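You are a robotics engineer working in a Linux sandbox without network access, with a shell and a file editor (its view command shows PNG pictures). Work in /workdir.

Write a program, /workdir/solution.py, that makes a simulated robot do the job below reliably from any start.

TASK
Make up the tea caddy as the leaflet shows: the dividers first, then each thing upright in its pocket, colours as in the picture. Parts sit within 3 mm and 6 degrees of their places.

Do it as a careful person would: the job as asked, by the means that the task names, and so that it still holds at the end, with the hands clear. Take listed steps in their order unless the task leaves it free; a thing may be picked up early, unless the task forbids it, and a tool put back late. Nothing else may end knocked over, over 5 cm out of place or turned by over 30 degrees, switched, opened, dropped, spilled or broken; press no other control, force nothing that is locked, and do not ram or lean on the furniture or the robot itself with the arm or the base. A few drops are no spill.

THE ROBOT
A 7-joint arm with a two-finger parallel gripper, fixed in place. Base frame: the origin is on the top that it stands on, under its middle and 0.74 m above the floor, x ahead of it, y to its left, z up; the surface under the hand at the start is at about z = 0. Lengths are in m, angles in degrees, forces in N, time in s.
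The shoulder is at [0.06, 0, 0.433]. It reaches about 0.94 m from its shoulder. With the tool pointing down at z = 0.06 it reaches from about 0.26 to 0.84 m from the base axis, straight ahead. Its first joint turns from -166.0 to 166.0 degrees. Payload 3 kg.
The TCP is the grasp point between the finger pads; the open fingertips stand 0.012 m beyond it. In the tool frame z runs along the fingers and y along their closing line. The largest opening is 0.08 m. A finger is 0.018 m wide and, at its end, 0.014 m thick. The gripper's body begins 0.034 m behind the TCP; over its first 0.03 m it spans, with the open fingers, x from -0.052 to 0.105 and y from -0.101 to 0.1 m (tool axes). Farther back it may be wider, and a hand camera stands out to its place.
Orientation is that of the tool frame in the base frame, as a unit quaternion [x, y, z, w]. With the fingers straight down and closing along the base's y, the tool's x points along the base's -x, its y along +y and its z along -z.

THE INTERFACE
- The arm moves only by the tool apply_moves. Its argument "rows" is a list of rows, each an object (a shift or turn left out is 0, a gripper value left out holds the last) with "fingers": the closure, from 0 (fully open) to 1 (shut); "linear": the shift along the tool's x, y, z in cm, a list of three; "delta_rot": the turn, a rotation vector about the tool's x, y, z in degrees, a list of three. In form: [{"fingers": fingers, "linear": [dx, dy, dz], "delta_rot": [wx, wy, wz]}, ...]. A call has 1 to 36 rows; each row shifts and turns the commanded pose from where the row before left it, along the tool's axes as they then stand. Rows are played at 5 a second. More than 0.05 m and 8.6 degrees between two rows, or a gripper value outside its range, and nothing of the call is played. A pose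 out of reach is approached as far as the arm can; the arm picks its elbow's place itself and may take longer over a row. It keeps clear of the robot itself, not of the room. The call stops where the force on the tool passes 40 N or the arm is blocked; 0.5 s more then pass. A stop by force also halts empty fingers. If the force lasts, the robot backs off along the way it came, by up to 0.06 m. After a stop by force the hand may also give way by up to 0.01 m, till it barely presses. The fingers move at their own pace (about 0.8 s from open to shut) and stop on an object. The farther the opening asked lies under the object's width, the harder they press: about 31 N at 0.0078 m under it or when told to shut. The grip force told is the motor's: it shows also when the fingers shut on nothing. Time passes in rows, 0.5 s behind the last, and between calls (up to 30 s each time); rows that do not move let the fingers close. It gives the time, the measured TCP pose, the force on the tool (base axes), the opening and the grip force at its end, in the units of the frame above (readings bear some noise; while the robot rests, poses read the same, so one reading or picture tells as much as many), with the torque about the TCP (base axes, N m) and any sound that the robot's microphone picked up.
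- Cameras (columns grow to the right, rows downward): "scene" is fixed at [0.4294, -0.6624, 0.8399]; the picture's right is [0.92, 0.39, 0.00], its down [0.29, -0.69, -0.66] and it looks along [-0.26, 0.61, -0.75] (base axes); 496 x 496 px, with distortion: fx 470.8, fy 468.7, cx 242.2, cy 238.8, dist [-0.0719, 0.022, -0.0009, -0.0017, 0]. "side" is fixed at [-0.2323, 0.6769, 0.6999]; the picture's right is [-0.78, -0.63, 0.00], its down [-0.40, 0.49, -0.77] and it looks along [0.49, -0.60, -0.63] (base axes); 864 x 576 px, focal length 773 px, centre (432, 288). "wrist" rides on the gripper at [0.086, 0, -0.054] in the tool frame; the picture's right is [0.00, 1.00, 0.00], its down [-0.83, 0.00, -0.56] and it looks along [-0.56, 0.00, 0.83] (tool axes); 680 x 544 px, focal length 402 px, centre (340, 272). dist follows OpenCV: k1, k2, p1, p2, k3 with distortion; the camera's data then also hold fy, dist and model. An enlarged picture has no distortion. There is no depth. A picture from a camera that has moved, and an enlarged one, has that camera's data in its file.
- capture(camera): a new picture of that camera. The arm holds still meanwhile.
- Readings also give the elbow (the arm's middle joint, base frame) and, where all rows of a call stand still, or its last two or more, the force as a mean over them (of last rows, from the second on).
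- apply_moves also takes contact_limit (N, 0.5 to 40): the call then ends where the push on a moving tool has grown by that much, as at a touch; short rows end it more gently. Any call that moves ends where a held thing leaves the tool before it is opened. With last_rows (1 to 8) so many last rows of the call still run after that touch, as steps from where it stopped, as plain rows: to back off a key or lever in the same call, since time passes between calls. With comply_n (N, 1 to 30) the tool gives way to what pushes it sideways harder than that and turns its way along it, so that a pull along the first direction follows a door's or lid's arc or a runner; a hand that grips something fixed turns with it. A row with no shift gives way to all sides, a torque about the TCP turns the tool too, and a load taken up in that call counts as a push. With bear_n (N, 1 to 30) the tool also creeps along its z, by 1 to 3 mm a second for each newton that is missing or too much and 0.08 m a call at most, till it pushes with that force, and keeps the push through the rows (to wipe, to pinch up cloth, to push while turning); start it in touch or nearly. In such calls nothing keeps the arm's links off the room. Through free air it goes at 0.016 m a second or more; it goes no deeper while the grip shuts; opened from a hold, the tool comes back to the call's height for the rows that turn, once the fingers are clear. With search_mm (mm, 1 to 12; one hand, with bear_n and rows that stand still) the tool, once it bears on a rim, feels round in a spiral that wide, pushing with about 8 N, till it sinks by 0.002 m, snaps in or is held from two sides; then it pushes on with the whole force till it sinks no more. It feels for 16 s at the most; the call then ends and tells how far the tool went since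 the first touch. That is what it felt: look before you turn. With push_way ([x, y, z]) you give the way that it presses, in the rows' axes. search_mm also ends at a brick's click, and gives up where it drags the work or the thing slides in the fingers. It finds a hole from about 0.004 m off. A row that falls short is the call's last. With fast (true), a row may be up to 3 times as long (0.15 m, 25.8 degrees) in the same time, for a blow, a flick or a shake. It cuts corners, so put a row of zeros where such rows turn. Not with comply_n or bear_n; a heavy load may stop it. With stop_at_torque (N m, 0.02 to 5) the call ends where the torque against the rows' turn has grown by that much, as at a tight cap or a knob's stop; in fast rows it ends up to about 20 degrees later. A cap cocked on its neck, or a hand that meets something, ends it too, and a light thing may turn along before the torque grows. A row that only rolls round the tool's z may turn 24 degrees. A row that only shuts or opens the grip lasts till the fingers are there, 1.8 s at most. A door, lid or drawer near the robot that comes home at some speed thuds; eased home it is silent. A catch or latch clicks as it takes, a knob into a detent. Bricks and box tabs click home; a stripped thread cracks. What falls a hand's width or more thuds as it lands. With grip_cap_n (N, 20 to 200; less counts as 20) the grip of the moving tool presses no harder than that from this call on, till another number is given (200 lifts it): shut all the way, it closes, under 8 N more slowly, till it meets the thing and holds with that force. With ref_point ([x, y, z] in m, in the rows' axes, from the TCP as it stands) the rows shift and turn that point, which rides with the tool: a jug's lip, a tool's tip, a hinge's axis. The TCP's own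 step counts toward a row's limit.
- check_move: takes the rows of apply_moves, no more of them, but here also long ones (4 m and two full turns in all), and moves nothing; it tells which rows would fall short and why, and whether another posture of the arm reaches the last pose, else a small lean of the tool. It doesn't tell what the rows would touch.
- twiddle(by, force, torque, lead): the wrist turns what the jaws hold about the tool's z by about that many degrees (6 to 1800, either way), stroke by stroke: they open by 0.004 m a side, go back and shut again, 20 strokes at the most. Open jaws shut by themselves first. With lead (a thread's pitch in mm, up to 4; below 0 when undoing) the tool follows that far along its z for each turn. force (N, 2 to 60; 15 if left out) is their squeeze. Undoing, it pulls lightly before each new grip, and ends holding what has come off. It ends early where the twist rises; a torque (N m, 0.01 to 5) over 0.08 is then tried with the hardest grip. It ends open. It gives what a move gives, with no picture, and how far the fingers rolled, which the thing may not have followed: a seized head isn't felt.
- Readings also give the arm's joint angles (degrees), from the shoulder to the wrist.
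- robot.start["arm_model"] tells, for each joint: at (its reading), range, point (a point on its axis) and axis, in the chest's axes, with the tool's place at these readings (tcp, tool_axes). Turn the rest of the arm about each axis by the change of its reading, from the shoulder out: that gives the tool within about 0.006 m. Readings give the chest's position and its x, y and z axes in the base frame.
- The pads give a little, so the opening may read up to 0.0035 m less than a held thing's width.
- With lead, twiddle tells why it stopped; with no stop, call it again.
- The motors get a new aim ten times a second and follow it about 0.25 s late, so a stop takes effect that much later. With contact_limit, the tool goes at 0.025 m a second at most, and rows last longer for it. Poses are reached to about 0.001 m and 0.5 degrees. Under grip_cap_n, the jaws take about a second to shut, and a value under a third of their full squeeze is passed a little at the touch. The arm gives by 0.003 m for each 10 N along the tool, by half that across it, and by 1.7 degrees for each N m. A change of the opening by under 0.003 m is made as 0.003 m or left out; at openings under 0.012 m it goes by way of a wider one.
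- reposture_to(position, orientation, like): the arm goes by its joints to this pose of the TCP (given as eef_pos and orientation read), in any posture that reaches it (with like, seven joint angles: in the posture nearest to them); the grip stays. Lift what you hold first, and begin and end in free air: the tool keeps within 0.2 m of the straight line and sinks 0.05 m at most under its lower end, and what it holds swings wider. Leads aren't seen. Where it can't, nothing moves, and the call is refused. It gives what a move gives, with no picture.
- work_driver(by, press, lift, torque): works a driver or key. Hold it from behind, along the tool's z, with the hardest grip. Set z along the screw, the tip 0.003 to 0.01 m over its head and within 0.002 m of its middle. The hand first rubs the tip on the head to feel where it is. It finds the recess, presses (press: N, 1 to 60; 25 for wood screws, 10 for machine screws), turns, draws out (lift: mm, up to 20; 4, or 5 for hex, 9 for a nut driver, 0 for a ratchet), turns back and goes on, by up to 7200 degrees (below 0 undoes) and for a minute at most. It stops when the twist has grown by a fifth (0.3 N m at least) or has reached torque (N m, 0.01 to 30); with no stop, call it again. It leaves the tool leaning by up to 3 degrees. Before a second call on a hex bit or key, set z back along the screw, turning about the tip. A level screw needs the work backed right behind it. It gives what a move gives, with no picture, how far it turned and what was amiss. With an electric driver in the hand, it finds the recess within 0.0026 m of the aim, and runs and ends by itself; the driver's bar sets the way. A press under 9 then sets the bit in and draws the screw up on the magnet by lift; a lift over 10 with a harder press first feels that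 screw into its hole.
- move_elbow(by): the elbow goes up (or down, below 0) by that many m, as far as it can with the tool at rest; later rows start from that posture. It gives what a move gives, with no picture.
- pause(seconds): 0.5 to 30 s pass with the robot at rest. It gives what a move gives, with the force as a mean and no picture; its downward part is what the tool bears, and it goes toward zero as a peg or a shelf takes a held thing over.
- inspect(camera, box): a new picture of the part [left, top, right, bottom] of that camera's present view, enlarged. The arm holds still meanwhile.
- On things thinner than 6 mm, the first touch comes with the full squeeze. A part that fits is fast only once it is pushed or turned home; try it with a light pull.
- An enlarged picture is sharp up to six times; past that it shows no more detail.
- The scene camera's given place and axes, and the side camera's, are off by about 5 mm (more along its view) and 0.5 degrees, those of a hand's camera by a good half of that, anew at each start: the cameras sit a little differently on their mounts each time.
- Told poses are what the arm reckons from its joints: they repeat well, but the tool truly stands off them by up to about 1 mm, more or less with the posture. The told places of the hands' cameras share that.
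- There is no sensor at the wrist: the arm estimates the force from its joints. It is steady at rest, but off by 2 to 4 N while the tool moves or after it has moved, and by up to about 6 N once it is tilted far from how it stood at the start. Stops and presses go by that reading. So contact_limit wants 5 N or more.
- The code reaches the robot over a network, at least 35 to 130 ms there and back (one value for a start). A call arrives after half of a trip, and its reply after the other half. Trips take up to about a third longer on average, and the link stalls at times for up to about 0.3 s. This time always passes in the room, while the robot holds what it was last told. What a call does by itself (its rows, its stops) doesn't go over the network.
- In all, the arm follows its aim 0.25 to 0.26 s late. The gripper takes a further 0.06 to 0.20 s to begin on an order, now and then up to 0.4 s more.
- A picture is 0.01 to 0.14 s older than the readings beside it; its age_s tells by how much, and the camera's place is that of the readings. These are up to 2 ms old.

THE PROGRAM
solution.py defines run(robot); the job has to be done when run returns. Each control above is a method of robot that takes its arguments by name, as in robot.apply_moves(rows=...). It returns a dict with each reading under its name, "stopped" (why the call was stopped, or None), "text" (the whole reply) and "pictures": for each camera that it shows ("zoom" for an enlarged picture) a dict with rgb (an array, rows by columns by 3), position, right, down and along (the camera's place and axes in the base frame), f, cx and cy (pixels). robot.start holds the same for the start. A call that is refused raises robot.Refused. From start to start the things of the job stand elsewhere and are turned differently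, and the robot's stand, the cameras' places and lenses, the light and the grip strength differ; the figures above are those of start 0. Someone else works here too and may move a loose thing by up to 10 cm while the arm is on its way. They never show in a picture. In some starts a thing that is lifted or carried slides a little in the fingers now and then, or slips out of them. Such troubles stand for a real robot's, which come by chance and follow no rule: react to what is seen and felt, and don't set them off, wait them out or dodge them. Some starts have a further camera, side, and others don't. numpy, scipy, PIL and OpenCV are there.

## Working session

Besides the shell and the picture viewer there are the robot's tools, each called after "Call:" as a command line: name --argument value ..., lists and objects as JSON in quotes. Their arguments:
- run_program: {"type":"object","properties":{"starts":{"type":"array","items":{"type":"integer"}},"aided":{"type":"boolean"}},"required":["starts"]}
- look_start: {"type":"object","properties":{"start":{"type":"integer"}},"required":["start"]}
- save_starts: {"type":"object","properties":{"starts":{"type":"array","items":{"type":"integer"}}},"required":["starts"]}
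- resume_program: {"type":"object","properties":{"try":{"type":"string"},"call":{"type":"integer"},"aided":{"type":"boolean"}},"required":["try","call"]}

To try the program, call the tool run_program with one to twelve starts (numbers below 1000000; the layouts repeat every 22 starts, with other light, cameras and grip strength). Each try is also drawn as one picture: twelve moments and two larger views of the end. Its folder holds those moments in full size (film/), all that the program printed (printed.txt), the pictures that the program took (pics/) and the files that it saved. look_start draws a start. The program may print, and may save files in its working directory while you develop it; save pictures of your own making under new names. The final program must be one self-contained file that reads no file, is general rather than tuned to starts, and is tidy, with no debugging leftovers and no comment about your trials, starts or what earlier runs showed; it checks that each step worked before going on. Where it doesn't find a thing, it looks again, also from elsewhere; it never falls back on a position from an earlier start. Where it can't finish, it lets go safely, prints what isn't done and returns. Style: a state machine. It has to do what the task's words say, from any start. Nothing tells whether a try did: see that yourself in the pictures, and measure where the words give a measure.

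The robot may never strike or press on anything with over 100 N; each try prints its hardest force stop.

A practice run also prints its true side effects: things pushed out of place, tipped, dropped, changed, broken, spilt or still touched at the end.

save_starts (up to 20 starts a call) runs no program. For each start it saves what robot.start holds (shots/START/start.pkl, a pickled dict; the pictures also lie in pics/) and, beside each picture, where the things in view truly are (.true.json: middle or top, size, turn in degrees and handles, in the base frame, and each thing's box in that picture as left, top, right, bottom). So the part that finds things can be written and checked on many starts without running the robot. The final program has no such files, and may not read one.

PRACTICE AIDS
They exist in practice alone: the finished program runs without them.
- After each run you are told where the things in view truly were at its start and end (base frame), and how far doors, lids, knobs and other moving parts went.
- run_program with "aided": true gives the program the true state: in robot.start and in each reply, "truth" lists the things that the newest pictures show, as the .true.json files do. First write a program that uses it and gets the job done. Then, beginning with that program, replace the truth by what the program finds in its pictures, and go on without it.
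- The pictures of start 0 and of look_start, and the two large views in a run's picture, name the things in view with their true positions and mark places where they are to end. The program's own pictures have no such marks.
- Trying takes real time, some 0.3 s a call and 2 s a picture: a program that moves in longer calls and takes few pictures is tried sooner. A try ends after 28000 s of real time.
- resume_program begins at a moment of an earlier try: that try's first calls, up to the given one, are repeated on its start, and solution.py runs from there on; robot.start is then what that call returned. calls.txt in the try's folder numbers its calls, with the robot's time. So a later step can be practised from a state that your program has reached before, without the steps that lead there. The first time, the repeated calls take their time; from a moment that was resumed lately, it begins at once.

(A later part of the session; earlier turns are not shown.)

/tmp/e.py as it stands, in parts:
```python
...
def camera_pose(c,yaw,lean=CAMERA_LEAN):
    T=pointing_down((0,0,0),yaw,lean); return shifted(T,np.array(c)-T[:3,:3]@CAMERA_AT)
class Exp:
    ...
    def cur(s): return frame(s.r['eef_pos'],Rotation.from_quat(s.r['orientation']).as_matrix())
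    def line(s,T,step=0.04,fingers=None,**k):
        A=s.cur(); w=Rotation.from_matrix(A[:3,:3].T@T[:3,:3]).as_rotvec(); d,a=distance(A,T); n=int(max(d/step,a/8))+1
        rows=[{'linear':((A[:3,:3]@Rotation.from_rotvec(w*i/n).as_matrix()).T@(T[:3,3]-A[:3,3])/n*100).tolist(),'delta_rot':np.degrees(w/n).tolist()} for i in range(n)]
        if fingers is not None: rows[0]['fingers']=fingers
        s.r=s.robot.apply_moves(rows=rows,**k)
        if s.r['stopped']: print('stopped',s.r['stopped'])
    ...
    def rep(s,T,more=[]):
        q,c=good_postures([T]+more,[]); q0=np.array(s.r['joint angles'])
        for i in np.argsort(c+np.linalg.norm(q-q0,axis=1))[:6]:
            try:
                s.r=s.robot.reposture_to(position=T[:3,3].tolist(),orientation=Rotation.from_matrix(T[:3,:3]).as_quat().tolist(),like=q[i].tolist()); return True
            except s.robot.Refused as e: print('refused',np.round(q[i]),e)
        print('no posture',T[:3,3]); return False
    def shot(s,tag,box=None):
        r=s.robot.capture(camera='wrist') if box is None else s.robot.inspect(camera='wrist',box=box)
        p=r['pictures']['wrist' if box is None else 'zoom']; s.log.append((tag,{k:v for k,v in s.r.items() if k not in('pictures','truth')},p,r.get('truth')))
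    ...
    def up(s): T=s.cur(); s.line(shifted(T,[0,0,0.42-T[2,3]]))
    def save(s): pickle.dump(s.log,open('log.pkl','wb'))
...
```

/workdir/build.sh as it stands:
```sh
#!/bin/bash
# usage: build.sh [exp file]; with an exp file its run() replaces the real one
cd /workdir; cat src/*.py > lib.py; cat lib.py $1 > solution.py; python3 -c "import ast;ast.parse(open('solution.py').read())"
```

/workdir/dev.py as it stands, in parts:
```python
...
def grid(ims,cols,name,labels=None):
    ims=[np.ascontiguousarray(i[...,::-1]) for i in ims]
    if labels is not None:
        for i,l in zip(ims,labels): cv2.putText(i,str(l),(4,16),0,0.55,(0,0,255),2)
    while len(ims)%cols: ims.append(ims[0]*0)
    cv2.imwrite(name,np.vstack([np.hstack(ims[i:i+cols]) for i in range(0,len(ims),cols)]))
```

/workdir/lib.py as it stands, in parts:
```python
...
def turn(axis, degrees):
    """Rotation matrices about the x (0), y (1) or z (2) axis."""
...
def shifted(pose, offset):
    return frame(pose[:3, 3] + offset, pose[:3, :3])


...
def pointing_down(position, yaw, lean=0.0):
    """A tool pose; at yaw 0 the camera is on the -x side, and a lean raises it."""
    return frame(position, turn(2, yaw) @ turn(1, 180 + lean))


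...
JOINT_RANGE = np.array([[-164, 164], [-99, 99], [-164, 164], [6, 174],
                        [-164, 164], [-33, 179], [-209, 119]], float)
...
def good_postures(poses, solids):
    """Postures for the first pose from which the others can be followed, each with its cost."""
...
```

```bash
cd /workdir && cat ba.py exp/common.py summ2.py; ls exp runs; python3 summ2.py
```

```text
from devv import *
import sys
def ba(L,things,src,tsd=0.0006,rsd=0.001,freez=False):
    views=[mkview(l,src) for l in L]; told=[v.tool.copy() for v in views]; mount=MOUNT.copy()
    nt,nv=len(things),len(views); tot=np.zeros(6+6*nt+6*nv)
    spread=np.r_[[0.003]*3,[0.006]*3,np.tile([0.003,0.003,0.002 if freez else 1e-6,1e-6,1e-6,0.03],nt),np.tile([tsd]*3+[rsd]*3,nv)]
    for reach in (0.008,0.005,0.003,0.002,0.0015):
        tr=[];lv=[]
        for j,v in enumerate(views):
            for i,(n,s,P) in enumerate(things):
                oth=[x for k,(_,s2,P2) in enumerate(things) if k!=i for x in placed(P2,s2.solids)]
                t=Trace(v,s,P,oth,reach)
                if t.count<5: continue
                t.i,t.j=i,j
                J=np.zeros((t.count,len(tot))); C=v.camera; a=-t.lever(C[:3,3])
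                J[:,:3]=a[:,:3]@C[:3,:3]; J[:,3:6]=a[:,3:]@C[:3,:3]
                J[:,6+6*i:12+6*i]=t.lever(P[:3,3]); J[:,6+6*nt+6*j:][:,:6]=-t.lever(v.tool[:3,3])
                tr.append(t); lv.append(J)
        d,cov=solve(tr,lv,spread,-tot,reach); tot+=d
        mount=mount@twist(d[:6])
        for i,t in enumerate(things): t[2]=nudged(t[2],d[6+6*i:12+6*i])
        for j,v in enumerate(views): v.tool=nudged(v.tool,d[6+6*nt+6*j:][:6]); v.mount=mount
    return views,tot,cov,tr
U=np.array([1000]*3+[57.3]*3)
if __name__=='__main__':
    L=pickle.load(open('runs/006_start3/log.pkl','rb'))+pickle.load(open('runs/007_start3/log.pkl','rb'))
    for src in('tcp','cam'):
        things=true_things(truth(3)); views,tot,cov,tr=ba(L,things,src); nt=len(things)
        print(src,'mount',tot[:6]*U,np.sqrt(np.diag(cov))[:6]*U)
        T=tot[6:6+6*nt].reshape(-1,6)*U; V=tot[6+6*nt:].reshape(-1,6)*U
        print('things mean',T.mean(0),T.std(0)); print('views',V.mean(0),V.std(0))
    pickle.dump((views,things),open('/tmp/ba.pkl','wb'))
    grid([overlay(views[i],things) for i in (4,9,14,15,17,20,23,24,26)],3,'v/a.png')
import pickle
def camera_pose(c,yaw,lean=CAMERA_LEAN):
    T=pointing_down((0,0,0),yaw,lean); return shifted(T,np.array(c)-T[:3,:3]@CAMERA_AT)
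class Exp:
    def __init__(s,robot): s.robot=robot; s.r=robot.start; s.log=[]; s.tr={t['name']:t for t in robot.start.get('truth',[])}
    def cur(s): return frame(s.r['eef_pos'],Rotation.from_quat(s.r['orientation']).as_matrix())
    def line(s,T,step=0.04,fingers=None,**k):
        A=s.cur(); w=Rotation.from_matrix(A[:3,:3].T@T[:3,:3]).as_rotvec(); d,a=distance(A,T); n=int(max(d/step,a/8))+1
        rows=[{'linear':((A[:3,:3]@Rotation.from_rotvec(w*i/n).as_matrix()).T@(T[:3,3]-A[:3,3])/n*100).tolist(),'delta_rot':np.degrees(w/n).tolist()} for i in range(n)]
        if fingers is not None: rows[0]['fingers']=fingers
        s.r=s.robot.apply_moves(rows=rows,**k)
        if s.r['stopped']: print('stopped',s.r['stopped'])
    def grip(s,f,**k):
        s.r=s.robot.apply_moves(rows=[{'fingers':f}],**k); print('grip',f,s.r['finger_gap'],s.r['grasp_force'],s.r['stopped'])
    def rep(s,T,more=[]):
        q,c=good_postures([T]+more,[]); q0=np.array(s.r['joint angles'])
        for i in np.argsort(c+np.linalg.norm(q-q0,axis=1))[:6]:
            try:
                s.r=s.robot.reposture_to(position=T[:3,3].tolist(),orientation=Rotation.from_matrix(T[:3,:3]).as_quat().tolist(),like=q[i].tolist()); return True
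            except s.robot.Refused as e: print('refused',np.round(q[i]),e)
        print('no posture',T[:3,3]); return False
    def shot(s,tag,box=None):
        r=s.robot.capture(camera='wrist') if box is None else s.robot.inspect(camera='wrist',box=box)
        p=r['pictures']['wrist' if box is None else 'zoom']; s.log.append((tag,{k:v for k,v in s.r.items() if k not in('pictures','truth')},p,r.get('truth')))
    def zoom(s,tag,P,w):
        T=s.cur(); c=moved(T,CAMERA_AT); ax=T[:3,:3]@np.array([[0,1,0],[-0.827,0,-0.562],[-0.562,0,0.827]]).T
        d=(np.array(P)-c)@ax; u,v=340+402.3*d[0]/d[2],272+402.3*d[1]/d[2]; h=w/2/d[2]*402.3
        s.shot(tag,[max(0,u-h),max(0,v-h*0.8),min(680,u+h),min(544,v+h*0.8)])
    def up(s): T=s.cur(); s.line(shifted(T,[0,0,0.42-T[2,3]]))
    def save(s): pickle.dump(s.log,open('log.pkl','wb'))
import pickle,json,glob,os,numpy as np,cv2
for s in sorted(int(x) for x in os.listdir('shots')):
    th={}
    for f in glob.glob(f'shots/{s}/pics/*.true.json'):
        for t in json.load(open(f))['things']:
            th[(t['name'],tuple(t['centre']))]=t
    ab={'breakfast tea carton':'R','camomile tea carton':'Y','jasmine tea carton':'B','mint tea carton':'G','gold coffee pod':'g','purple coffee pod':'p','teal coffee pod':'t','long divider':'L','short divider':'S','pod block':'blk','sugar pot':'pot','sugar pot lid':'lid','tea caddy':'CAD','tea cup':'cup'}
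    print(s,' '.join(f"{ab.get(k[0],k[0])}({int(round(t['centre'][0]*1000))},{int(round(t['centre'][1]*1000))}"+(f",{int(t['yaw'])}" if ab.get(k[0]) not in('g','p','t','cup') else '')+(f" T{t['tilt']}" if t['tilt'] else '')+")" for k,t in sorted(th.items(),key=lambda kv:list(ab).index(kv[0][0]) if kv[0][0] in ab else 99)))
exp:
common.py
e1.py
e2.py
e3.py
e4.py

runs:
003_start0
004_start0
005_start0
006_start0
006_start3
007_start3
008_start0
009_start0
0 R(188,-327,-164) Y(370,-159,-90) B(370,-223,-90) G(276,-336,84) g(102,-414) p(375,-364) t(134,-297) L(390,355,-90) S(340,420,-90) S(290,420,-90) blk(210,417,-90) pot(210,285,-90) lid(310,285,-90) CAD(282,48,-87) cup(269,-150) cup(273,-260)
1 R(335,-295,14) Y(370,-159,-90) B(370,-223,-90) G(370,-351,-90) g(114,-304) p(242,-357) t(298,-363) L(390,355,-90) S(340,420,-90) S(290,420,-90) blk(210,417,-90) pot(210,285,-90) lid(310,285,-90) CAD(288,46,-85) cup(245,-183) cup(273,-260)
2 R(370,-187,-90) Y(370,-59,-90) B(370,-123,-90) G(321,-244,0) g(186,-216) p(110,-192) t(257,-264) L(386,471,-87) S(333,533,-87) S(283,531,-87) blk(203,524,-87) pot(210,392,-87) lid(310,388,-111 T1) CAD(241,161,-88) cup(282,-47) cup(298,-173)
3 R(370,-337,-90) Y(370,-209,-90) B(370,-273,-90) G(370,-401,-90) g(113,-329) p(202,-383) t(262,-403) L(390,305,-90) S(340,370,-90) S(290,370,-90) blk(210,367,-90) pot(210,235,-90) lid(310,235,-90) CAD(319,0,89) cup(284,-197) cup(273,-310)
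4 R(206,-336,31) Y(370,-159,-90) B(370,-223,-90) G(373,-340,-123) g(271,-351) p(190,-255) t(113,-303) L(390,355,-90) S(340,420,-90) S(290,420,-90) blk(210,417,-90) pot(210,285,-90) lid(308,273,-177) CAD(295,43,-83) cup(273,-170) cup(261,-241)
5 R(352,-235,67) Y(370,-109,-90) B(370,-173,-90) G(370,-301,-90) g(123,-250) p(294,-307) t(195,-303) L(390,405,-90) S(340,470,-90) S(290,470,-90) blk(210,467,-90) pot(210,335,-90) lid(310,335,-90) CAD(262,106,-86) cup(273,-120) cup(273,-210)
6 R(257,-629,69) Y(370,-459,-90) B(370,-523,-90) G(347,-644,22) g(190,-655) p(190,-555) t(118,-678) L(390,55,-90) S(340,120,-90) S(290,120,-90) blk(210,117,-90) pot(210,-15,-90) lid(310,-15,-90) CAD(261,-252,-92) cup(229,-449) cup(273,-560)
7 R(248,-244,-98) Y(370,-59,-90) B(370,-123,-90) G(385,-257,31) g(317,-251) p(110,-262) t(111,-169) L(390,455,-90) S(340,520,-90) S(290,520,-90) blk(210,517,-90) pot(210,385,-90) lid(310,385,-90) CAD(284,155,-92) cup(255,-66) cup(273,-160)
8 R(358,-266,179) Y(370,-59,-90) B(370,-123,-90) G(290,-258,10) g(239,-266) p(177,-171) L(390,455,-90) S(340,520,-90) S(290,520,-90) blk(210,517,-90) pot(210,385,-90) lid(310,385,-90) CAD(298,151,-94) cup(273,-70) cup(273,-160) tea caddy leaflet(550,108,-89)
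9 R(380,-434,159) Y(370,-259,-90) B(370,-323,-90) G(178,-409,-14) g(298,-438) p(112,-423) t(127,-492) L(381,274,-87) S(327,336,-87) S(277,333,-87) blk(198,326,-87) pot(205,194,-87) lid(305,200,-87) CAD(315,-56,81) cup(273,-270) cup(273,-360)
10 R(370,-187,-90) Y(370,-59,-90) B(370,-123,-90) G(300,-257,-79) g(123,-268) p(190,-155) t(111,-204) L(388,472,-88) S(337,536,-88) S(287,535,-88) blk(207,530,-88) pot(210,398,-88) lid(310,400,-88) CAD(308,143,95) cup(273,-70) cup(251,-162)
11 R(334,-334,176) Y(370,-159,-90) B(370,-223,-90) G(264,-372,85) g(190,-318) p(110,-387) t(125,-253) L(384,379,-88) S(332,442,-88) S(282,440,-88) blk(202,435,-88) pot(206,303,-88) lid(306,306,-88) CAD(305,45,-98) cup(241,-166) cup(273,-260)
12 R(381,-191,-160) Y(370,-59,-90) B(370,-123,-90) G(207,-269,-81) g(123,-258) p(290,-265) t(213,-192) L(390,455,-90) S(340,520,-90) S(290,520,-90) blk(210,517,-90) pot(210,385,-90) lid(310,385,-90) CAD(303,165,-90) cup(273,-70) cup(273,-160)
13 R(116,-262,-70) Y(370,-59,-90) B(370,-123,-90) G(355,-206,-98) g(190,-255) p(278,-226) t(190,-205) L(390,455,-90) S(340,520,-90) S(290,520,-90) blk(210,517,-90) pot(210,385,-90) lid(310,385,-90) CAD(319,156,-86) cup(244,-51) cup(273,-160)
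14 R(129,-394,-135) Y(220,-303,-135) B(175,-349,-135) G(74,-442,-162) g(35,-389) p(-43,-208) t(-2,-272) L(598,46,-135) S(608,127,-135) S(573,163,-135) blk(514,217,-135) pot(421,124,-135) lid(492,35,-123 T1) CAD(280,-73,-130) cup(144,-243) cup(93,-327)
15 R(370,-337,-90) Y(370,-209,-90) B(370,-273,-90) G(370,-401,-90) g(112,-412) p(242,-396) t(113,-321) L(390,305,-90) S(340,370,-90) S(290,370,-90) blk(210,367,-90) pot(210,235,-90) lid(310,235,-90) CAD(295,-5,-86) cup(240,-221) cup(273,-310)
16 R(370,-387,-90) Y(370,-259,-90) B(370,-323,-90) G(265,-452,178) g(112,-355) p(190,-355) t(334,-456) L(390,255,-90) S(340,320,-90) S(290,320,-90) blk(210,317,-90) pot(210,185,-90) lid(310,185,-90) CAD(281,-55,-83) cup(273,-270) cup(262,-360)
17 R(364,-406,114) Y(370,-259,-90) B(370,-323,-90) G(120,-392,137) g(384,-468) p(306,-468) t(114,-471) L(390,255,-90) S(340,320,-90) S(290,320,-90) blk(210,317,-90) pot(210,185,-90) lid(310,185,-90) CAD(272,-53,-79) cup(269,-258) cup(273,-360)
18 R(370,-287,-90) Y(370,-159,-90) B(370,-223,-90) G(343,-355,39) g(245,-373) p(207,-315) t(177,-376) L(390,355,-90) S(340,420,-90) S(290,420,-90) blk(210,417,-90) pot(210,285,-90) lid(310,285,-90) CAD(295,50,-91) cup(239,-166) cup(296,-264)
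19 R(239,-264,-166) Y(370,-59,-90) B(370,-123,-90) G(362,-238,-33) g(178,-241) p(112,-231) t(300,-232) L(386,465,-87) S(333,528,-87) S(283,525,-87) blk(203,519,-87) pot(209,387,-87) lid(309,391,-87) CAD(252,144,-86) cup(238,-58) cup(273,-160)
20 R(276,-263,-110) Y(370,-59,-90) B(370,-123,-90) G(370,-251,-90) g(369,-195) p(209,-194) t(115,-216) L(389,451,-90) S(340,516,-90) S(290,517,-90) blk(210,514,-90) pot(209,382,-90) lid(309,381,-90) CAD(267,145,-95) cup(273,-70) cup(273,-160)
21 R(129,-394,-135) Y(220,-303,-135) B(175,-349,-135) G(84,-439,-135) g(36,-380) p(-4,-288) t(-51,-220) L(598,46,-135) S(608,127,-135) S(573,163,-135) blk(514,217,-135) pot(421,124,-135) lid(491,53,-135) CAD(308,-85,45) cup(157,-235) cup(86,-329)
22 R(188,-327,-164) Y(370,-159,-90) B(370,-223,-90) G(276,-336,84) g(102,-414) p(375,-364) t(134,-297) L(390,355,-90) S(340,420,-90) S(290,420,-90) blk(210,417,-90) pot(210,285,-90) lid(310,285,-90) CAD(282,48,-87) cup(269,-150) cup(273,-260)
23 R(335,-295,14) Y(370,-159,-90) B(370,-223,-90) G(370,-351,-90) g(114,-304) p(242,-357) t(298,-363) L(390,355,-90) S(340,420,-90) S(290,420,-90) blk(210,417,-90) pot(210,285,-90) lid(310,285,-90) CAD(288,46,-85) cup(245,-183) cup(273,-260)
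24 R(370,-187,-90) Y(370,-59,-90) B(370,-123,-90) G(321,-244,0) g(186,-216) p(110,-192) t(257,-264) L(386,471,-87) S(333,533,-87) S(283,531,-87) blk(204,524,-87) pot(210,392,-87) lid(310,388,-111 T1) CAD(241,161,-88) cup(282,-47) cup(298,-173)
25 R(370,-337,-90) Y(370,-209,-90) B(370,-273,-90) G(370,-401,-90) g(113,-329) p(202,-383) t(262,-403) L(390,305,-90) S(340,370,-90) S(290,370,-90) blk(210,367,-90) pot(210,235,-90) lid(310,235,-90) CAD(319,0,89) cup(284,-197) cup(273,-310)
44 R(188,-327,-164) Y(370,-159,-90) B(370,-223,-90) G(276,-336,84) g(102,-414) p(375,-364) t(134,-297) L(390,355,-90) S(340,420,-90) S(290,420,-90) blk(210,417,-90) pot(210,285,-90) lid(310,285,-90) CAD(282,48,-87) cup(269,-150) cup(273,-260)
45 R(335,-295,14) Y(370,-159,-90) B(370,-223,-90) G(370,-351,-90) g(114,-304) p(242,-357) t(298,-363) L(390,355,-90) S(340,420,-90) S(290,420,-90) blk(210,417,-90) pot(210,285,-90) lid(310,285,-90) CAD(288,46,-85) cup(245,-183) cup(273,-260)
```

View /workdir/start0/pics/000_side.png

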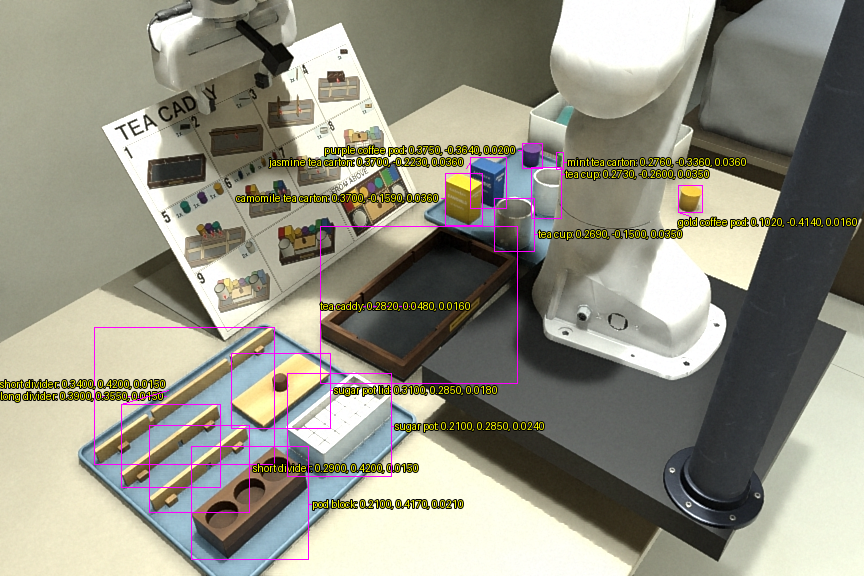

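View /workdir/start0/pics/000_scene.png

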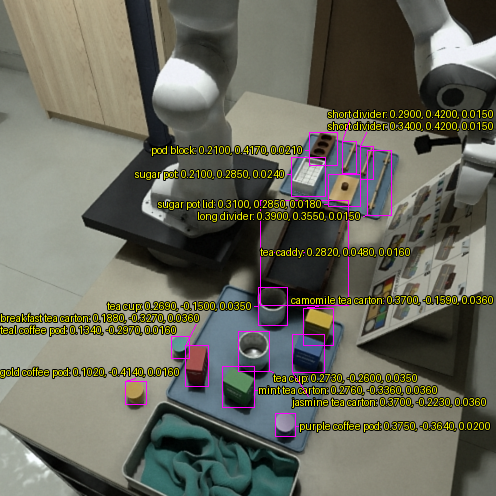

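```bash
cd /workdir && cat exp/e2.py exp/e4.py; cat shots/8/pics/000_side.true.json 2>/dev/null | head -c 3000; ls shots/*/pics | head -30; ls runs/008_start0 runs/008_start0/*/ | head -60
```

```text
def run(robot):
    e=Exp(robot); e.up(); tr=e.tr
    def over(tag,P,w,h=0.3,off=(0,0),yaw=0,lean=34):
        P=np.array(P,float)
        if e.rep(camera_pose([P[0]+off[0],P[1]+off[1],h],yaw,lean)): e.zoom(tag,P,w)
    C=flat(0.319,0,0,89)
    over('cad',moved(C,[0,0,0.03]),0.3,0.33)
    e.zoom('slotE',moved(C,[0.125,0,0.03]),0.08); e.zoom('slotE2',moved(C,[-0.125,0,0.03]),0.08)
    e.zoom('slotS',moved(C,[0.058,0.06,0.03]),0.08); e.zoom('slotS2',moved(C,[-0.058,-0.06,0.03]),0.08)
    over('cadobl',moved(C,[0,0,0.02]),0.3,0.25,(0.08,0.1),150,5)
    over('pot',[0.21,0.235,0.04],0.14,0.3,(0.03,0.02),30); over('blk',[0.21,0.367,0.04],0.14,0.3,(0,0),30)
    over('lid',[0.31,0.235,0.015],0.14,0.3,(0,0),30)
    over('sh',[0.315,0.37,0.02],0.16,0.3,(0,0),0); over('long',[0.39,0.305,0.02],0.29,0.3,(0,0),0)
    over('shobl',[0.315,0.37,0.015],0.16,0.17,(-0.15,0),0,-5)
    e.zoom('lidobl',[0.31,0.235,0.015],0.16)
    over('longobl',[0.39,0.305,0.015],0.29,0.2,(-0.14,0),0,-5)
    over('cup',[0.273,-0.31,0.06],0.1,0.3,(0,0),-30)
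    over('cupobl',[0.273,-0.31,0.035],0.12,0.2,(-0.15,-0.02),0,-5)
    e.zoom('carton',[0.37,-0.401,0.035],0.12)
    over('podobl',[0.113,-0.329,0.016],0.07,0.18,(0.16,0.0),180,-5)
    e.save()
def run(robot):
    e=Exp(robot); e.up()
    G=pointing_down([0.29,0.05,0.06],93); H=shifted(G,0.08*Z)
    e.rep(H,[G]); e.line(G); print(e.r['joint angles'])
    def err():
        C=e.cur(); return np.r_[(C[:3,3]-G[:3,3])*1000,np.degrees(Rotation.from_matrix(C[:3,:3]@G[:3,:3].T).as_rotvec())]
    def seq(name,steps,k):
        out=[]
        for s in steps:
            row={'linear':[0,0,0],'delta_rot':[0,0,0]}
            if k<3: row['linear']=(G[:3,:3].T@np.eye(3)[k]*s/10).tolist()
            else: row['delta_rot']=(G[:3,:3].T@np.eye(3)[k-3]*s).tolist()
            e.r=robot.apply_moves(rows=[row]); out.append(err())
        out=np.array(out); print(name,' '.join('%.2f'%v for v in out[:,k]),'| span',np.round(np.ptp(out,axis=0),1))
    print(np.round(err(),2))
    seq('yaw',[0.1]*12+[-0.1]*16+[0]*3+[0.1]*4,5)
    seq('x',[0.2]*10+[-0.2]*14+[0]*3+[0.2]*4,0)
    seq('y',[0.2]*10+[-0.2]*14+[0]*3+[0.2]*4,1)
    seq('rx',[0.1]*10+[-0.1]*14+[0.1]*4,3)
    for amp in (2,1):
      for t in range(3):
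        rows=[];prev=0
        for a in [amp,-0.7*amp,0.45*amp,-0.3*amp,0.2*amp,0]:
            rows.append({'delta_rot':[0,0,(a-prev)*(-1)**t]}); prev=a
        e.r=robot.apply_moves(rows=rows); print('dither',amp,np.round(err(),2))
    for i in range(4):
        e.r=robot.apply_moves(rows=[{'linear':[0,0,0.2]}]); print('down',np.round(err(),2),e.r['wrist_force'])
    for i in range(3):
        e.r=robot.apply_moves(rows=[{'linear':[0,0,-0.1]}]*8); print('up8',np.round(err(),2),e.r['wrist_force'])
        e.r=robot.apply_moves(rows=[{'linear':[0,0,0.1]}]*8); print('down8',np.round(err(),2),e.r['wrist_force'])
    e.r=robot.pause(seconds=3); print('pause',np.round(err(),2),e.r['text'])
{"time_s": 0.0, "things": [{"name": "tea caddy", "centre": [0.298, 0.151, 0.016], "size": [0.268, 0.137, 0.032], "yaw": -94.0, "tilt": 0, "foot_top_z": [0.0, 0.032], "box": [332, 259, 488, 385]}, {"name": "long divider", "centre": [0.39, 0.455, 0.015], "size": [0.257, 0.005, 0.022], "yaw": -90.0, "tilt": 0, "foot_top_z": [0.004, 0.026], "box": [188, 347, 309, 449]}, {"name": "sugar pot lid", "centre": [0.31, 0.385, 0.018], "size": [0.108, 0.058, 0.028], "yaw": -90.0, "tilt": 0, "foot_top_z": [0.004, 0.032], "box": [280, 367, 350, 425]}, {"name": "short divider", "centre": [0.34, 0.52, 0.015], "size": [0.126, 0.005, 0.022], "yaw": -90.0, "tilt": 0, "foot_top_z": [0.004, 0.026], "box": [208, 407, 273, 466]}, {"name": "short divider", "centre": [0.29, 0.52, 0.015], "size": [0.126, 0.005, 0.022], "yaw": -90.0, "tilt": 0, "foot_top_z": [0.004, 0.026], "box": [229, 423, 293, 484]}, {"name": "purple coffee pod", "centre": [0.177, -0.171, 0.02], "size": [0.034, 0.034, 0.032], "yaw": 104.0, "tilt": 0, "foot_top_z": [0.004, 0.037]}, {"name": "gold coffee pod", "centre": [0.239, -0.266, 0.02], "size":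 [0.034, 0.034, 0.032], "yaw": 85.0, "tilt": 0, "foot_top_z": [0.004, 0.037]}, {"name": "sugar pot", "centre": [0.21, 0.385, 0.024], "size": [0.108, 0.058, 0.04], "yaw": -90.0, "tilt": 0, "foot_top_z": [0.004, 0.044], "box": [321, 386, 394, 460]}, {"name": "pod block", "centre": [0.21, 0.517, 0.021], "size": [0.109, 0.048, 0.034], "yaw": -90.0, "tilt": 0, "foot_top_z": [0.004, 0.038], "box": [259, 441, 336, 517]}, {"name": "tea cup", "centre": [0.273, -0.07, 0.035], "size": [0.057, 0.056, 0.062], "yaw": -90.0, "tilt": 0, "foot_top_z": [0.004, 0.066], "box": [481, 233, 511, 274]}, {"name": "tea cup", "centre": [0.273, -0.16, 0.035], "size": [0.057, 0.056, 0.062], "yaw": -90.0, "tilt": 0, "foot_top_z": [0.004, 0.066], "box": [508, 210, 538, 250]}, {"name": "mint tea carton", "centre": [0.29, -0.258, 0.036], "size": [0.031, 0.048, 0.064], "yaw": 10.0, "tilt": 0, "foot_top_z": [0.004, 0.068], "box": [531, 183, 555, 224]}, {"name": "breakfast tea carton", "centre": [0.358, -0.266, 0.036], "size": [0.031, 0.048, 0.064], "yaw": 179.0, "tilt": 0, "foot_top_z": [0.004, 0.068], "box": [505, 169, 532, 209]}, {"name": "camomile tea carton", "centre": [0.37, -0.059, 0.036], "size": [0.031, 0.048, 0.064], "yaw": -90.0, "tilt": 0, "foot_top_z": [0.004, 0.068], "box": [439, 215, 468, 256]}, {"name": "jasmine tea carton", "centre": [0.37, -0.123, 0.036], "size": [0.031, 0.048, 0.064], "yaw": -90.0, "tilt": 0, "foot_top_z": [0.004, 0.068], "box": [459, 200, 487, 240]}, {"name": "tea caddy leaflet", "centre": [0.55, 0.108, 0.133], "size": [0.42, 0.193, 0.265], "yaw": -89.0, "tilt": 0, "foot_top_z": [0.0, 0.265], "box": [205, 93, 434, 336]}]}shots/0/pics:
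000_scene.json
000_scene.png
000_scene.true.json
000_side.json
000_side.png
000_side.true.json
000_wrist.json
000_wrist.png
000_wrist.true.json

shots/1/pics:
000_scene.json
000_scene.png
000_scene.true.json
000_side.json
000_side.png
000_side.true.json
000_wrist.json
000_wrist.png
000_wrist.true.json

shots/10/pics:
000_scene.json
000_scene.png
000_scene.true.json
000_side.json
000_side.png
000_side.true.json
000_wrist.json
runs/008_start0:
calls.txt
film
film.png
log.pkl
pics
printed.txt
solution.py

runs/008_start0/film/:
00_0s.png
01_11s.png
02_23s.png
03_28s.png
04_37s.png
05_44s.png
06_58s.png
07_69s.png
08_76s.png
09_86s.png
10_97s.png
11_97s.png

runs/008_start0/pics/:
000_scene.json
000_scene.png
000_side.json
000_side.png
000_wrist.json
000_wrist.png
018_wrist.json
018_wrist.png
022_wrist.json
022_wrist.png
023_scene.json
023_scene.png
026_scene.json
026_scene.png
033_scene.json
033_scene.png
039_wrist.json
039_wrist.png
040_scene.json
040_scene.png
051_wrist.json
051_wrist.png
052_scene.json
052_scene.png
063_wrist.json
063_wrist.png
065_wrist.json
065_wrist.png
066_scene.json
066_scene.png
080_scene.json
080_scene.png
```

```bash
cd /workdir && cat > exp/e5.py <<'EOF'
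def run(robot):
    e=Exp(robot); e.up()
    import json
    lay=TRUTH[int(robot.start['tag'])] if 'tag' in robot.start else None
    for az in (-60,-20,20,60):
        c=turn(2,az)@np.array([0.38,0,0.62])
        if e.rep(camera_pose(c,az)):
            e.line(shifted(e.cur(),-0.004*Z)); e.shot('survey')
    tr={}
    for l in e.log:
        for t in l[3]: tr.setdefault(t['name'],[]).append(t['centre'])
    S=np.mean(tr['short divider'],0); L=np.mean(tr['sugar pot lid'],0); c=(2*S+L)/3
    az=np.degrees(np.arctan2(c[1],c[0])); r=max(np.hypot(c[0],c[1]),0.38); c=turn(2,az)@np.array([r,0,0.17])
    e.rep(camera_pose(turn(2,az)@np.array([0.38,0,0.45]),az))
    for y0 in (az-135+45,az-135,az-135-45,az-135+90):
        P=[pointing_down(c,y0+a) for a in np.arange(0,271,30)]
        q,cost=good_postures(P[:1],[])
        if len(q):
            ok=q[:,6]>JOINT_RANGE[6,0]+275
            if ok.any(): break
    print('orbit',y0-az,np.round(q[ok][np.argmin(cost[ok])]))
    q0=q[ok][np.argmin(cost[ok]+np.abs(q[ok][:,4]))]
    for k in range(4):
        T=pointing_down(c,y0+90*k); qq=q0.copy(); qq[6]-=90*k
        try:
            e.r=robot.reposture_to(position=shifted(T,0.004*Z)[:3,3].tolist(),orientation=Rotation.from_matrix(T[:3,:3]).as_quat().tolist(),like=qq.tolist())
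            e.line(T); e.shot('orbit'); print(np.round(e.r['joint angles']))
        except robot.Refused as x: print('refused',x)
    e.line(shifted(e.cur(),0.12*Z))
    C=np.mean(tr['tea caddy'],0)
    if e.rep(camera_pose([C[0]+0.02,C[1],0.34],0)): e.line(shifted(e.cur(),-0.004*Z)); e.shot('caddy')
    C=np.mean(sum([v for k,v in tr.items() if 'carton' in k or 'coffee' in k],[]),0); az=np.degrees(np.arctan2(C[1],C[0]))
    if e.rep(camera_pose([C[0],C[1],0.38],az)): e.line(shifted(e.cur(),-0.004*Z)); e.shot('tray')
    e.save()
EOF
sed -i '/import json/d;/lay=TRUTH/d' exp/e5.py; cat exp/common.py exp/e5.py > /tmp/e.py; ./build.sh /tmp/e.py
```

```text
(no output)
```

Call:
run_program --starts '[22,28]' --aided true

```text
start 22: the program ran to its end; ended at 42 s after 33 calls; force stops 0; side effects: none; picture: runs/010_start22/film.png
truly, at the start (base frame, m): tea caddy middle [0.282, 0.048, 0.016], turned -87.0 degrees; long divider middle [0.39, 0.355, 0.015], turned -90.0 degrees; sugar pot lid middle [0.31, 0.285, 0.018], turned -90.0 degrees; short divider middle [0.34, 0.42, 0.015], turned -90.0 degrees; short divider middle [0.29, 0.42, 0.015], turned -90.0 degrees; purple coffee pod middle [0.375, -0.364, 0.02], turned 89.0 degrees; gold coffee pod middle [0.102, -0.414, 0.016], turned -68.0 degrees; teal coffee pod middle [0.134, -0.297, 0.016], turned -96.0 degrees; sugar pot middle [0.21, 0.285, 0.024], turned -90.0 degrees; pod block middle [0.21, 0.417, 0.021], turned -90.0 degrees; tea cup middle [0.269, -0.15, 0.035], turned -18.0 degrees; tea cup middle [0.273, -0.26, 0.035], turned -90.0 degrees; mint tea carton middle [0.276, -0.336, 0.036], turned 84.0 degrees; breakfast tea carton middle [0.188, -0.327, 0.036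], turned -164.0 degrees; camomile tea carton middle [0.37, -0.159, 0.036], turned -90.0 degrees; jasmine tea carton middle [0.37, -0.223, 0.036], turned -90.0 degrees
truly, at the end (base frame, m): tea caddy middle [0.282, 0.048, 0.016], turned -87.0 degrees; long divider middle [0.39, 0.355, 0.015], turned -90.0 degrees; sugar pot lid middle [0.31, 0.285, 0.018], turned -90.0 degrees; short divider middle [0.34, 0.42, 0.015], turned -90.0 degrees; short divider middle [0.29, 0.42, 0.015], turned -90.0 degrees; purple coffee pod middle [0.375, -0.364, 0.02], turned 89.0 degrees; gold coffee pod middle [0.102, -0.414, 0.016], turned -68.0 degrees; teal coffee pod middle [0.134, -0.297, 0.016], turned -96.0 degrees; sugar pot middle [0.21, 0.285, 0.024], turned -90.0 degrees; pod block middle [0.21, 0.417, 0.021], turned -90.0 degrees; tea cup middle [0.269, -0.15, 0.035], turned -18.0 degrees; tea cup middle [0.273, -0.26, 0.035], turned -90.0 degrees; mint tea carton middle [0.276, -0.336, 0.036], turned 84.0 degrees; breakfast tea carton middle [0.188, -0.327, 0.036], turned -164.0 degrees; camomile tea carton middle [0.37, -0.159, 0.036], turned -90.0 degrees; jasmine tea carton middle [0.37, -0.223, 0.036], turned -90.0 degrees
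orbit -90.0 [100.  21. -38. 144.  35.  23.  71.]
[ 57.  16.  -1. 146.   1.  18.  95.]
[ 55.  16.   1. 146.  -1.  19.   7.]
[ 54.  16.   1. 146.  -2.  19. -83.]
[  54.   16.    1.  146.   -2.   19. -172.]

start 28: the program ran to its end; ended at 42 s after 33 calls; force stops 0; side effects: none; picture: runs/010_start28/film.png
truly, at the start (base frame, m): tea caddy middle [0.261, -0.252, 0.016], turned -92.0 degrees; long divider middle [0.39, 0.055, 0.015], turned -90.0 degrees; sugar pot lid middle [0.31, -0.015, 0.018], turned -90.0 degrees; short divider middle [0.34, 0.12, 0.015], turned -90.0 degrees; short divider middle [0.29, 0.12, 0.015], turned -90.0 degrees; purple coffee pod middle [0.19, -0.555, 0.02], turned -90.0 degrees; gold coffee pod middle [0.19, -0.655, 0.02], turned -90.0 degrees; teal coffee pod middle [0.118, -0.678, 0.016], turned 148.0 degrees; sugar pot middle [0.21, -0.015, 0.024], turned -90.0 degrees; pod block middle [0.21, 0.117, 0.021], turned -90.0 degrees; tea cup middle [0.229, -0.449, 0.035], turned 92.0 degrees; tea cup middle [0.273, -0.56, 0.035], turned -90.0 degrees; mint tea carton middle [0.347, -0.644, 0.036], turned 22.0 degrees; breakfast tea carton middle [0.257, -0.629, 0.036], turned 69.0 degrees; camomile tea carton middle [0.37, -0.459, 0.036], turned -90.0 degrees; jasmine tea carton middle [0.37, -0.523, 0.036], turned -90.0 degrees
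truly, at the end (base frame, m): tea caddy middle [0.261, -0.252, 0.016], turned -92.0 degrees; long divider middle [0.39, 0.055, 0.015], turned -90.0 degrees; sugar pot lid middle [0.31, -0.015, 0.018], turned -90.0 degrees; short divider middle [0.34, 0.12, 0.015], turned -90.0 degrees; short divider middle [0.29, 0.12, 0.015], turned -90.0 degrees; purple coffee pod middle [0.19, -0.555, 0.02], turned -90.0 degrees; gold coffee pod middle [0.19, -0.655, 0.02], turned -90.0 degrees; teal coffee pod middle [0.118, -0.678, 0.016], turned 148.0 degrees; sugar pot middle [0.21, -0.015, 0.024], turned -90.0 degrees; pod block middle [0.21, 0.117, 0.021], turned -90.0 degrees; tea cup middle [0.229, -0.449, 0.035], turned 92.0 degrees; tea cup middle [0.273, -0.56, 0.035], turned -90.0 degrees; mint tea carton middle [0.347, -0.644, 0.036], turned 22.0 degrees; breakfast tea carton middle [0.257, -0.629, 0.036], turned 69.0 degrees; camomile tea carton middle [0.37, -0.459, 0.036], turned -90.0 degrees; jasmine tea carton middle [0.37, -0.523, 0.036], turned -90.0 degrees
orbit -90.0 [  3.   3.  12. 169.  -4.   8.  95.]
[  2.   3.  12. 169.  -6.   8.  96.]
[ -4.   3.  19. 169.  -6.   8.   7.]
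[-12.   3.  25. 169.  -8.   8. -82.]
[  -6.    3.   20.  169.   -7.    9. -173.]
```

```bash
cd /workdir && cat > /tmp/a.py <<'EOF'
from devv import *
L=pickle.load(open('runs/010_start28/log.pkl','rb'))
print([l[0] for l in L]); print({t['name'] for l in L for t in l[3]})
grid([cv2.resize(l[2]['rgb'],None,fx=0.75,fy=0.75,interpolation=cv2.INTER_AREA) for l in L],4,'v/a.png')
EOF
PYTHONPATH=. python3 /tmp/a.py
```

```text
Traceback (most recent call last):
  File "/tmp/a.py", line 1, in <module>
    from devv import *
  File "/workdir/devv.py", line 1, in <module>
    from dev import *
  File "/workdir/dev.py", line 1, in <module>
    import pickle,json,glob,os,numpy as np,cv2
ModuleNotFoundError: No module named 'cv2'
```

View /workdir/v/a.png

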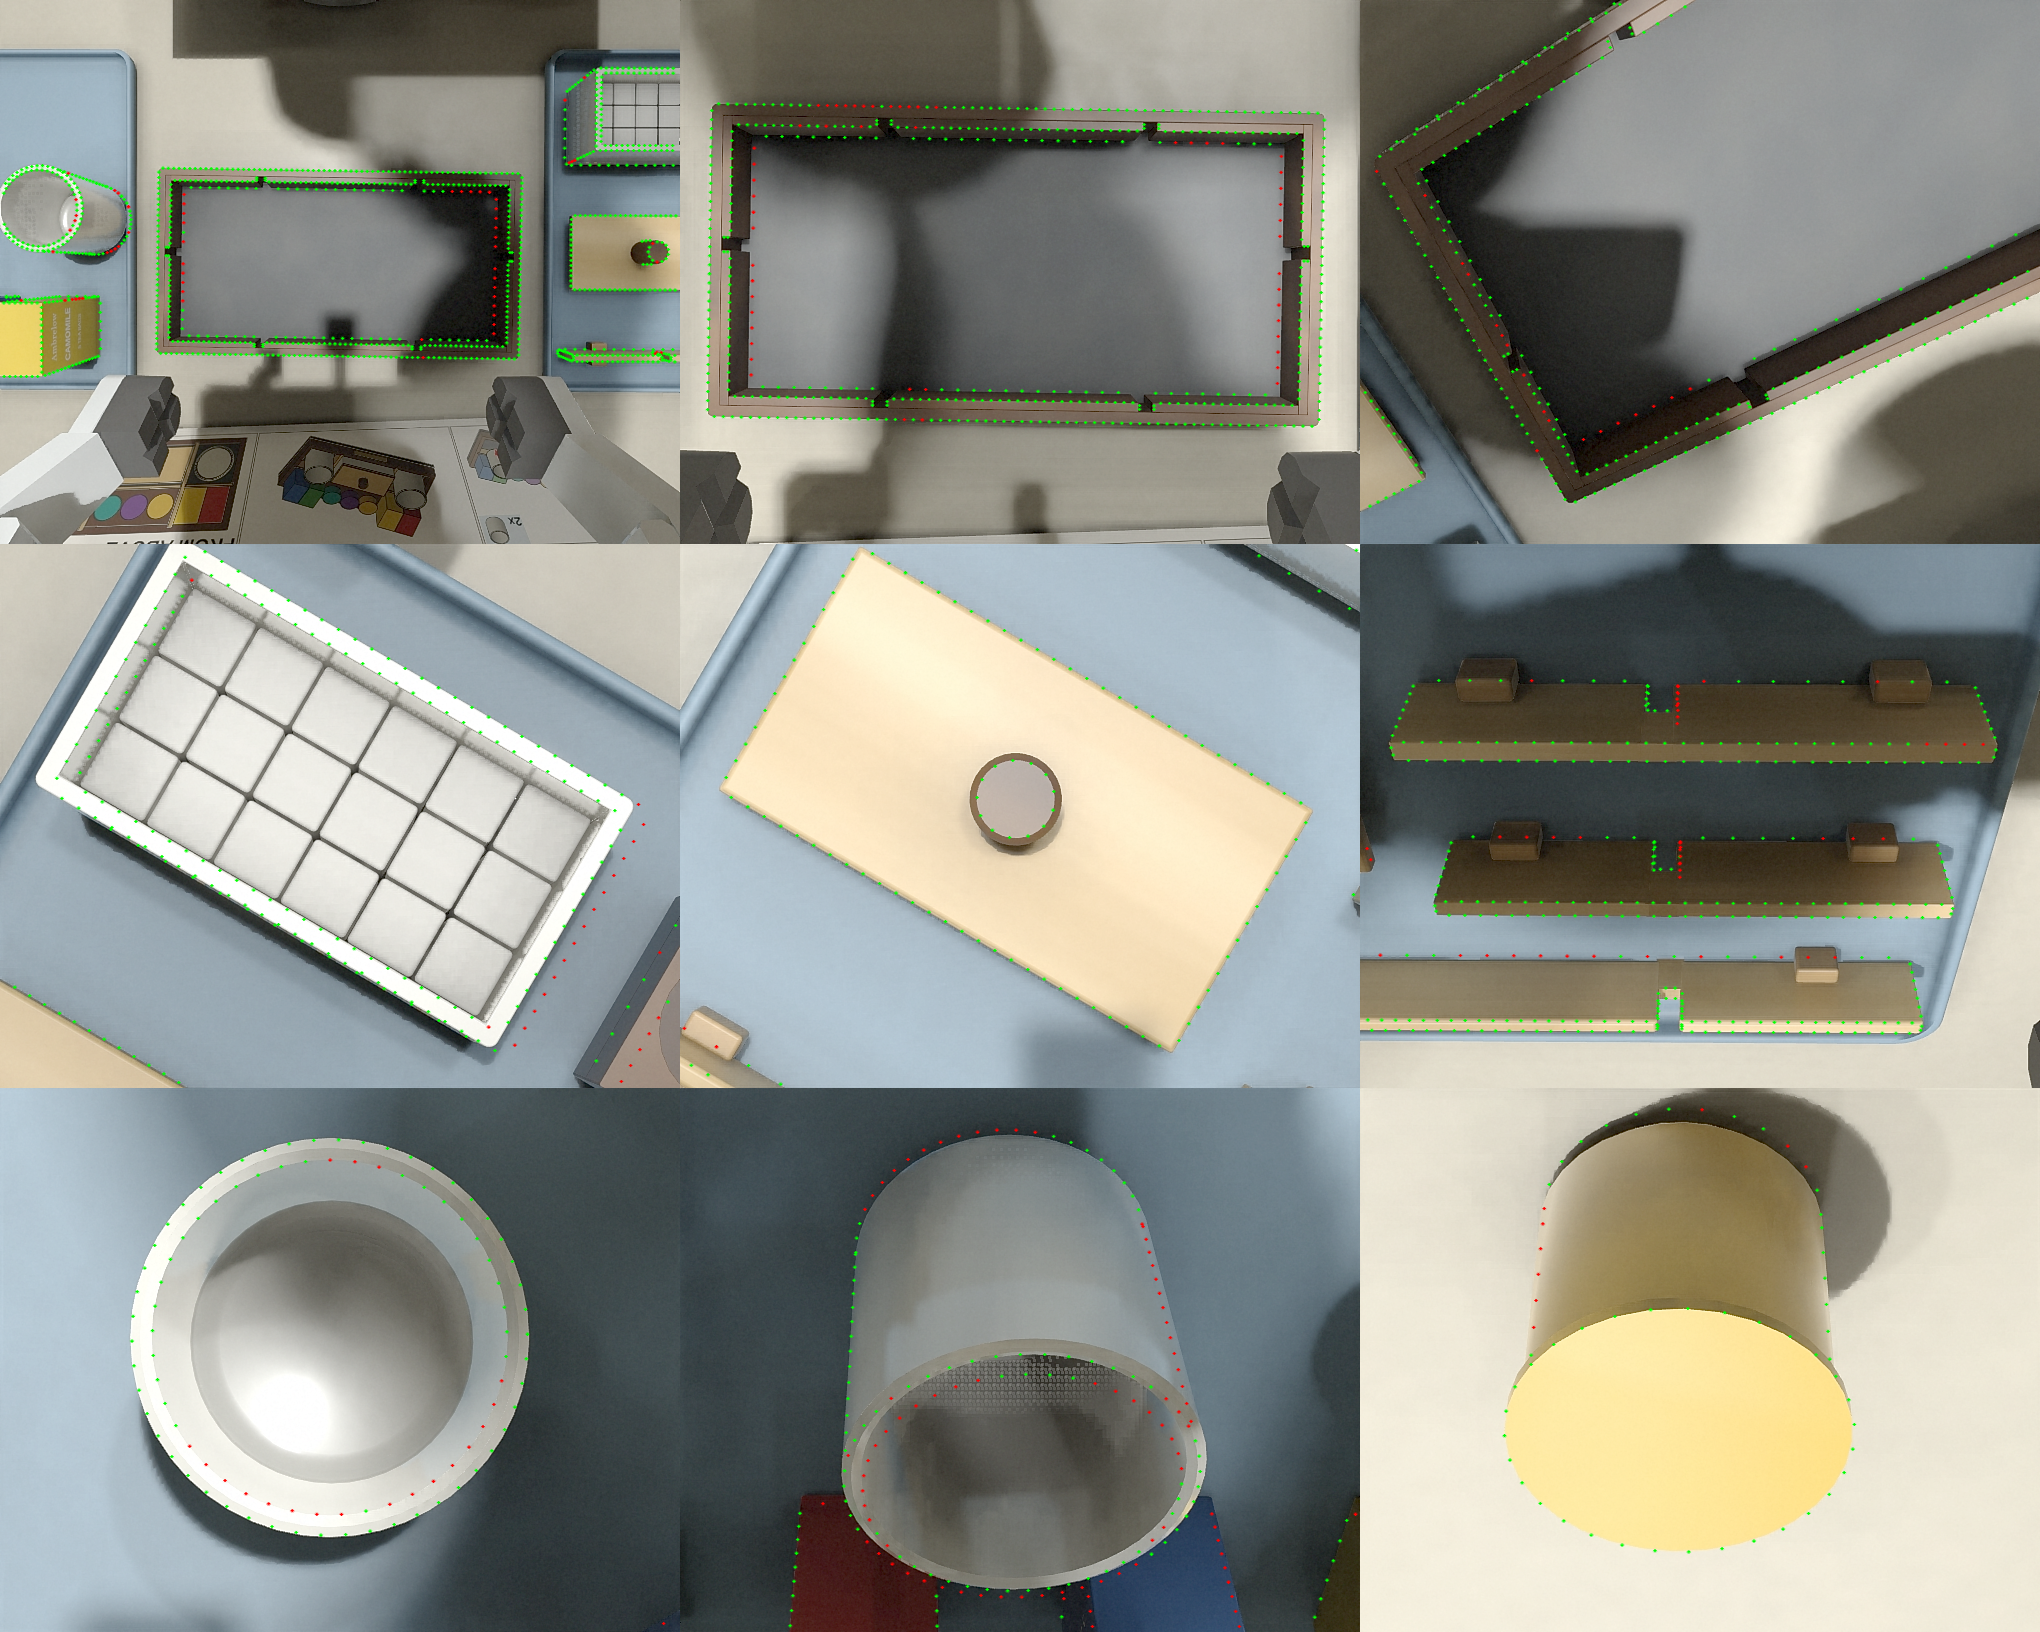

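```bash
cd /workdir; python3 - <<'EOF'
from devv import *
L=pickle.load(open('runs/010_start28/log.pkl','rb'))
print([l[0] for l in L]); print({t['name'] for l in L for t in l[3]})
grid([cv2.resize(l[2]['rgb'],None,fx=0.6,fy=0.6,interpolation=cv2.INTER_AREA) for l in L],4,'v/a.png')
EOF
```

```text
['survey', 'survey', 'survey', 'survey', 'orbit', 'orbit', 'orbit', 'orbit', 'caddy', 'tray']
{'tea cup', 'tea caddy', 'sugar pot lid', 'jasmine tea carton', 'pod block', 'breakfast tea carton', 'sugar pot', 'long divider', 'short divider', 'teal coffee pod', 'mint tea carton', 'camomile tea carton', 'purple coffee pod', 'gold coffee pod'}
```

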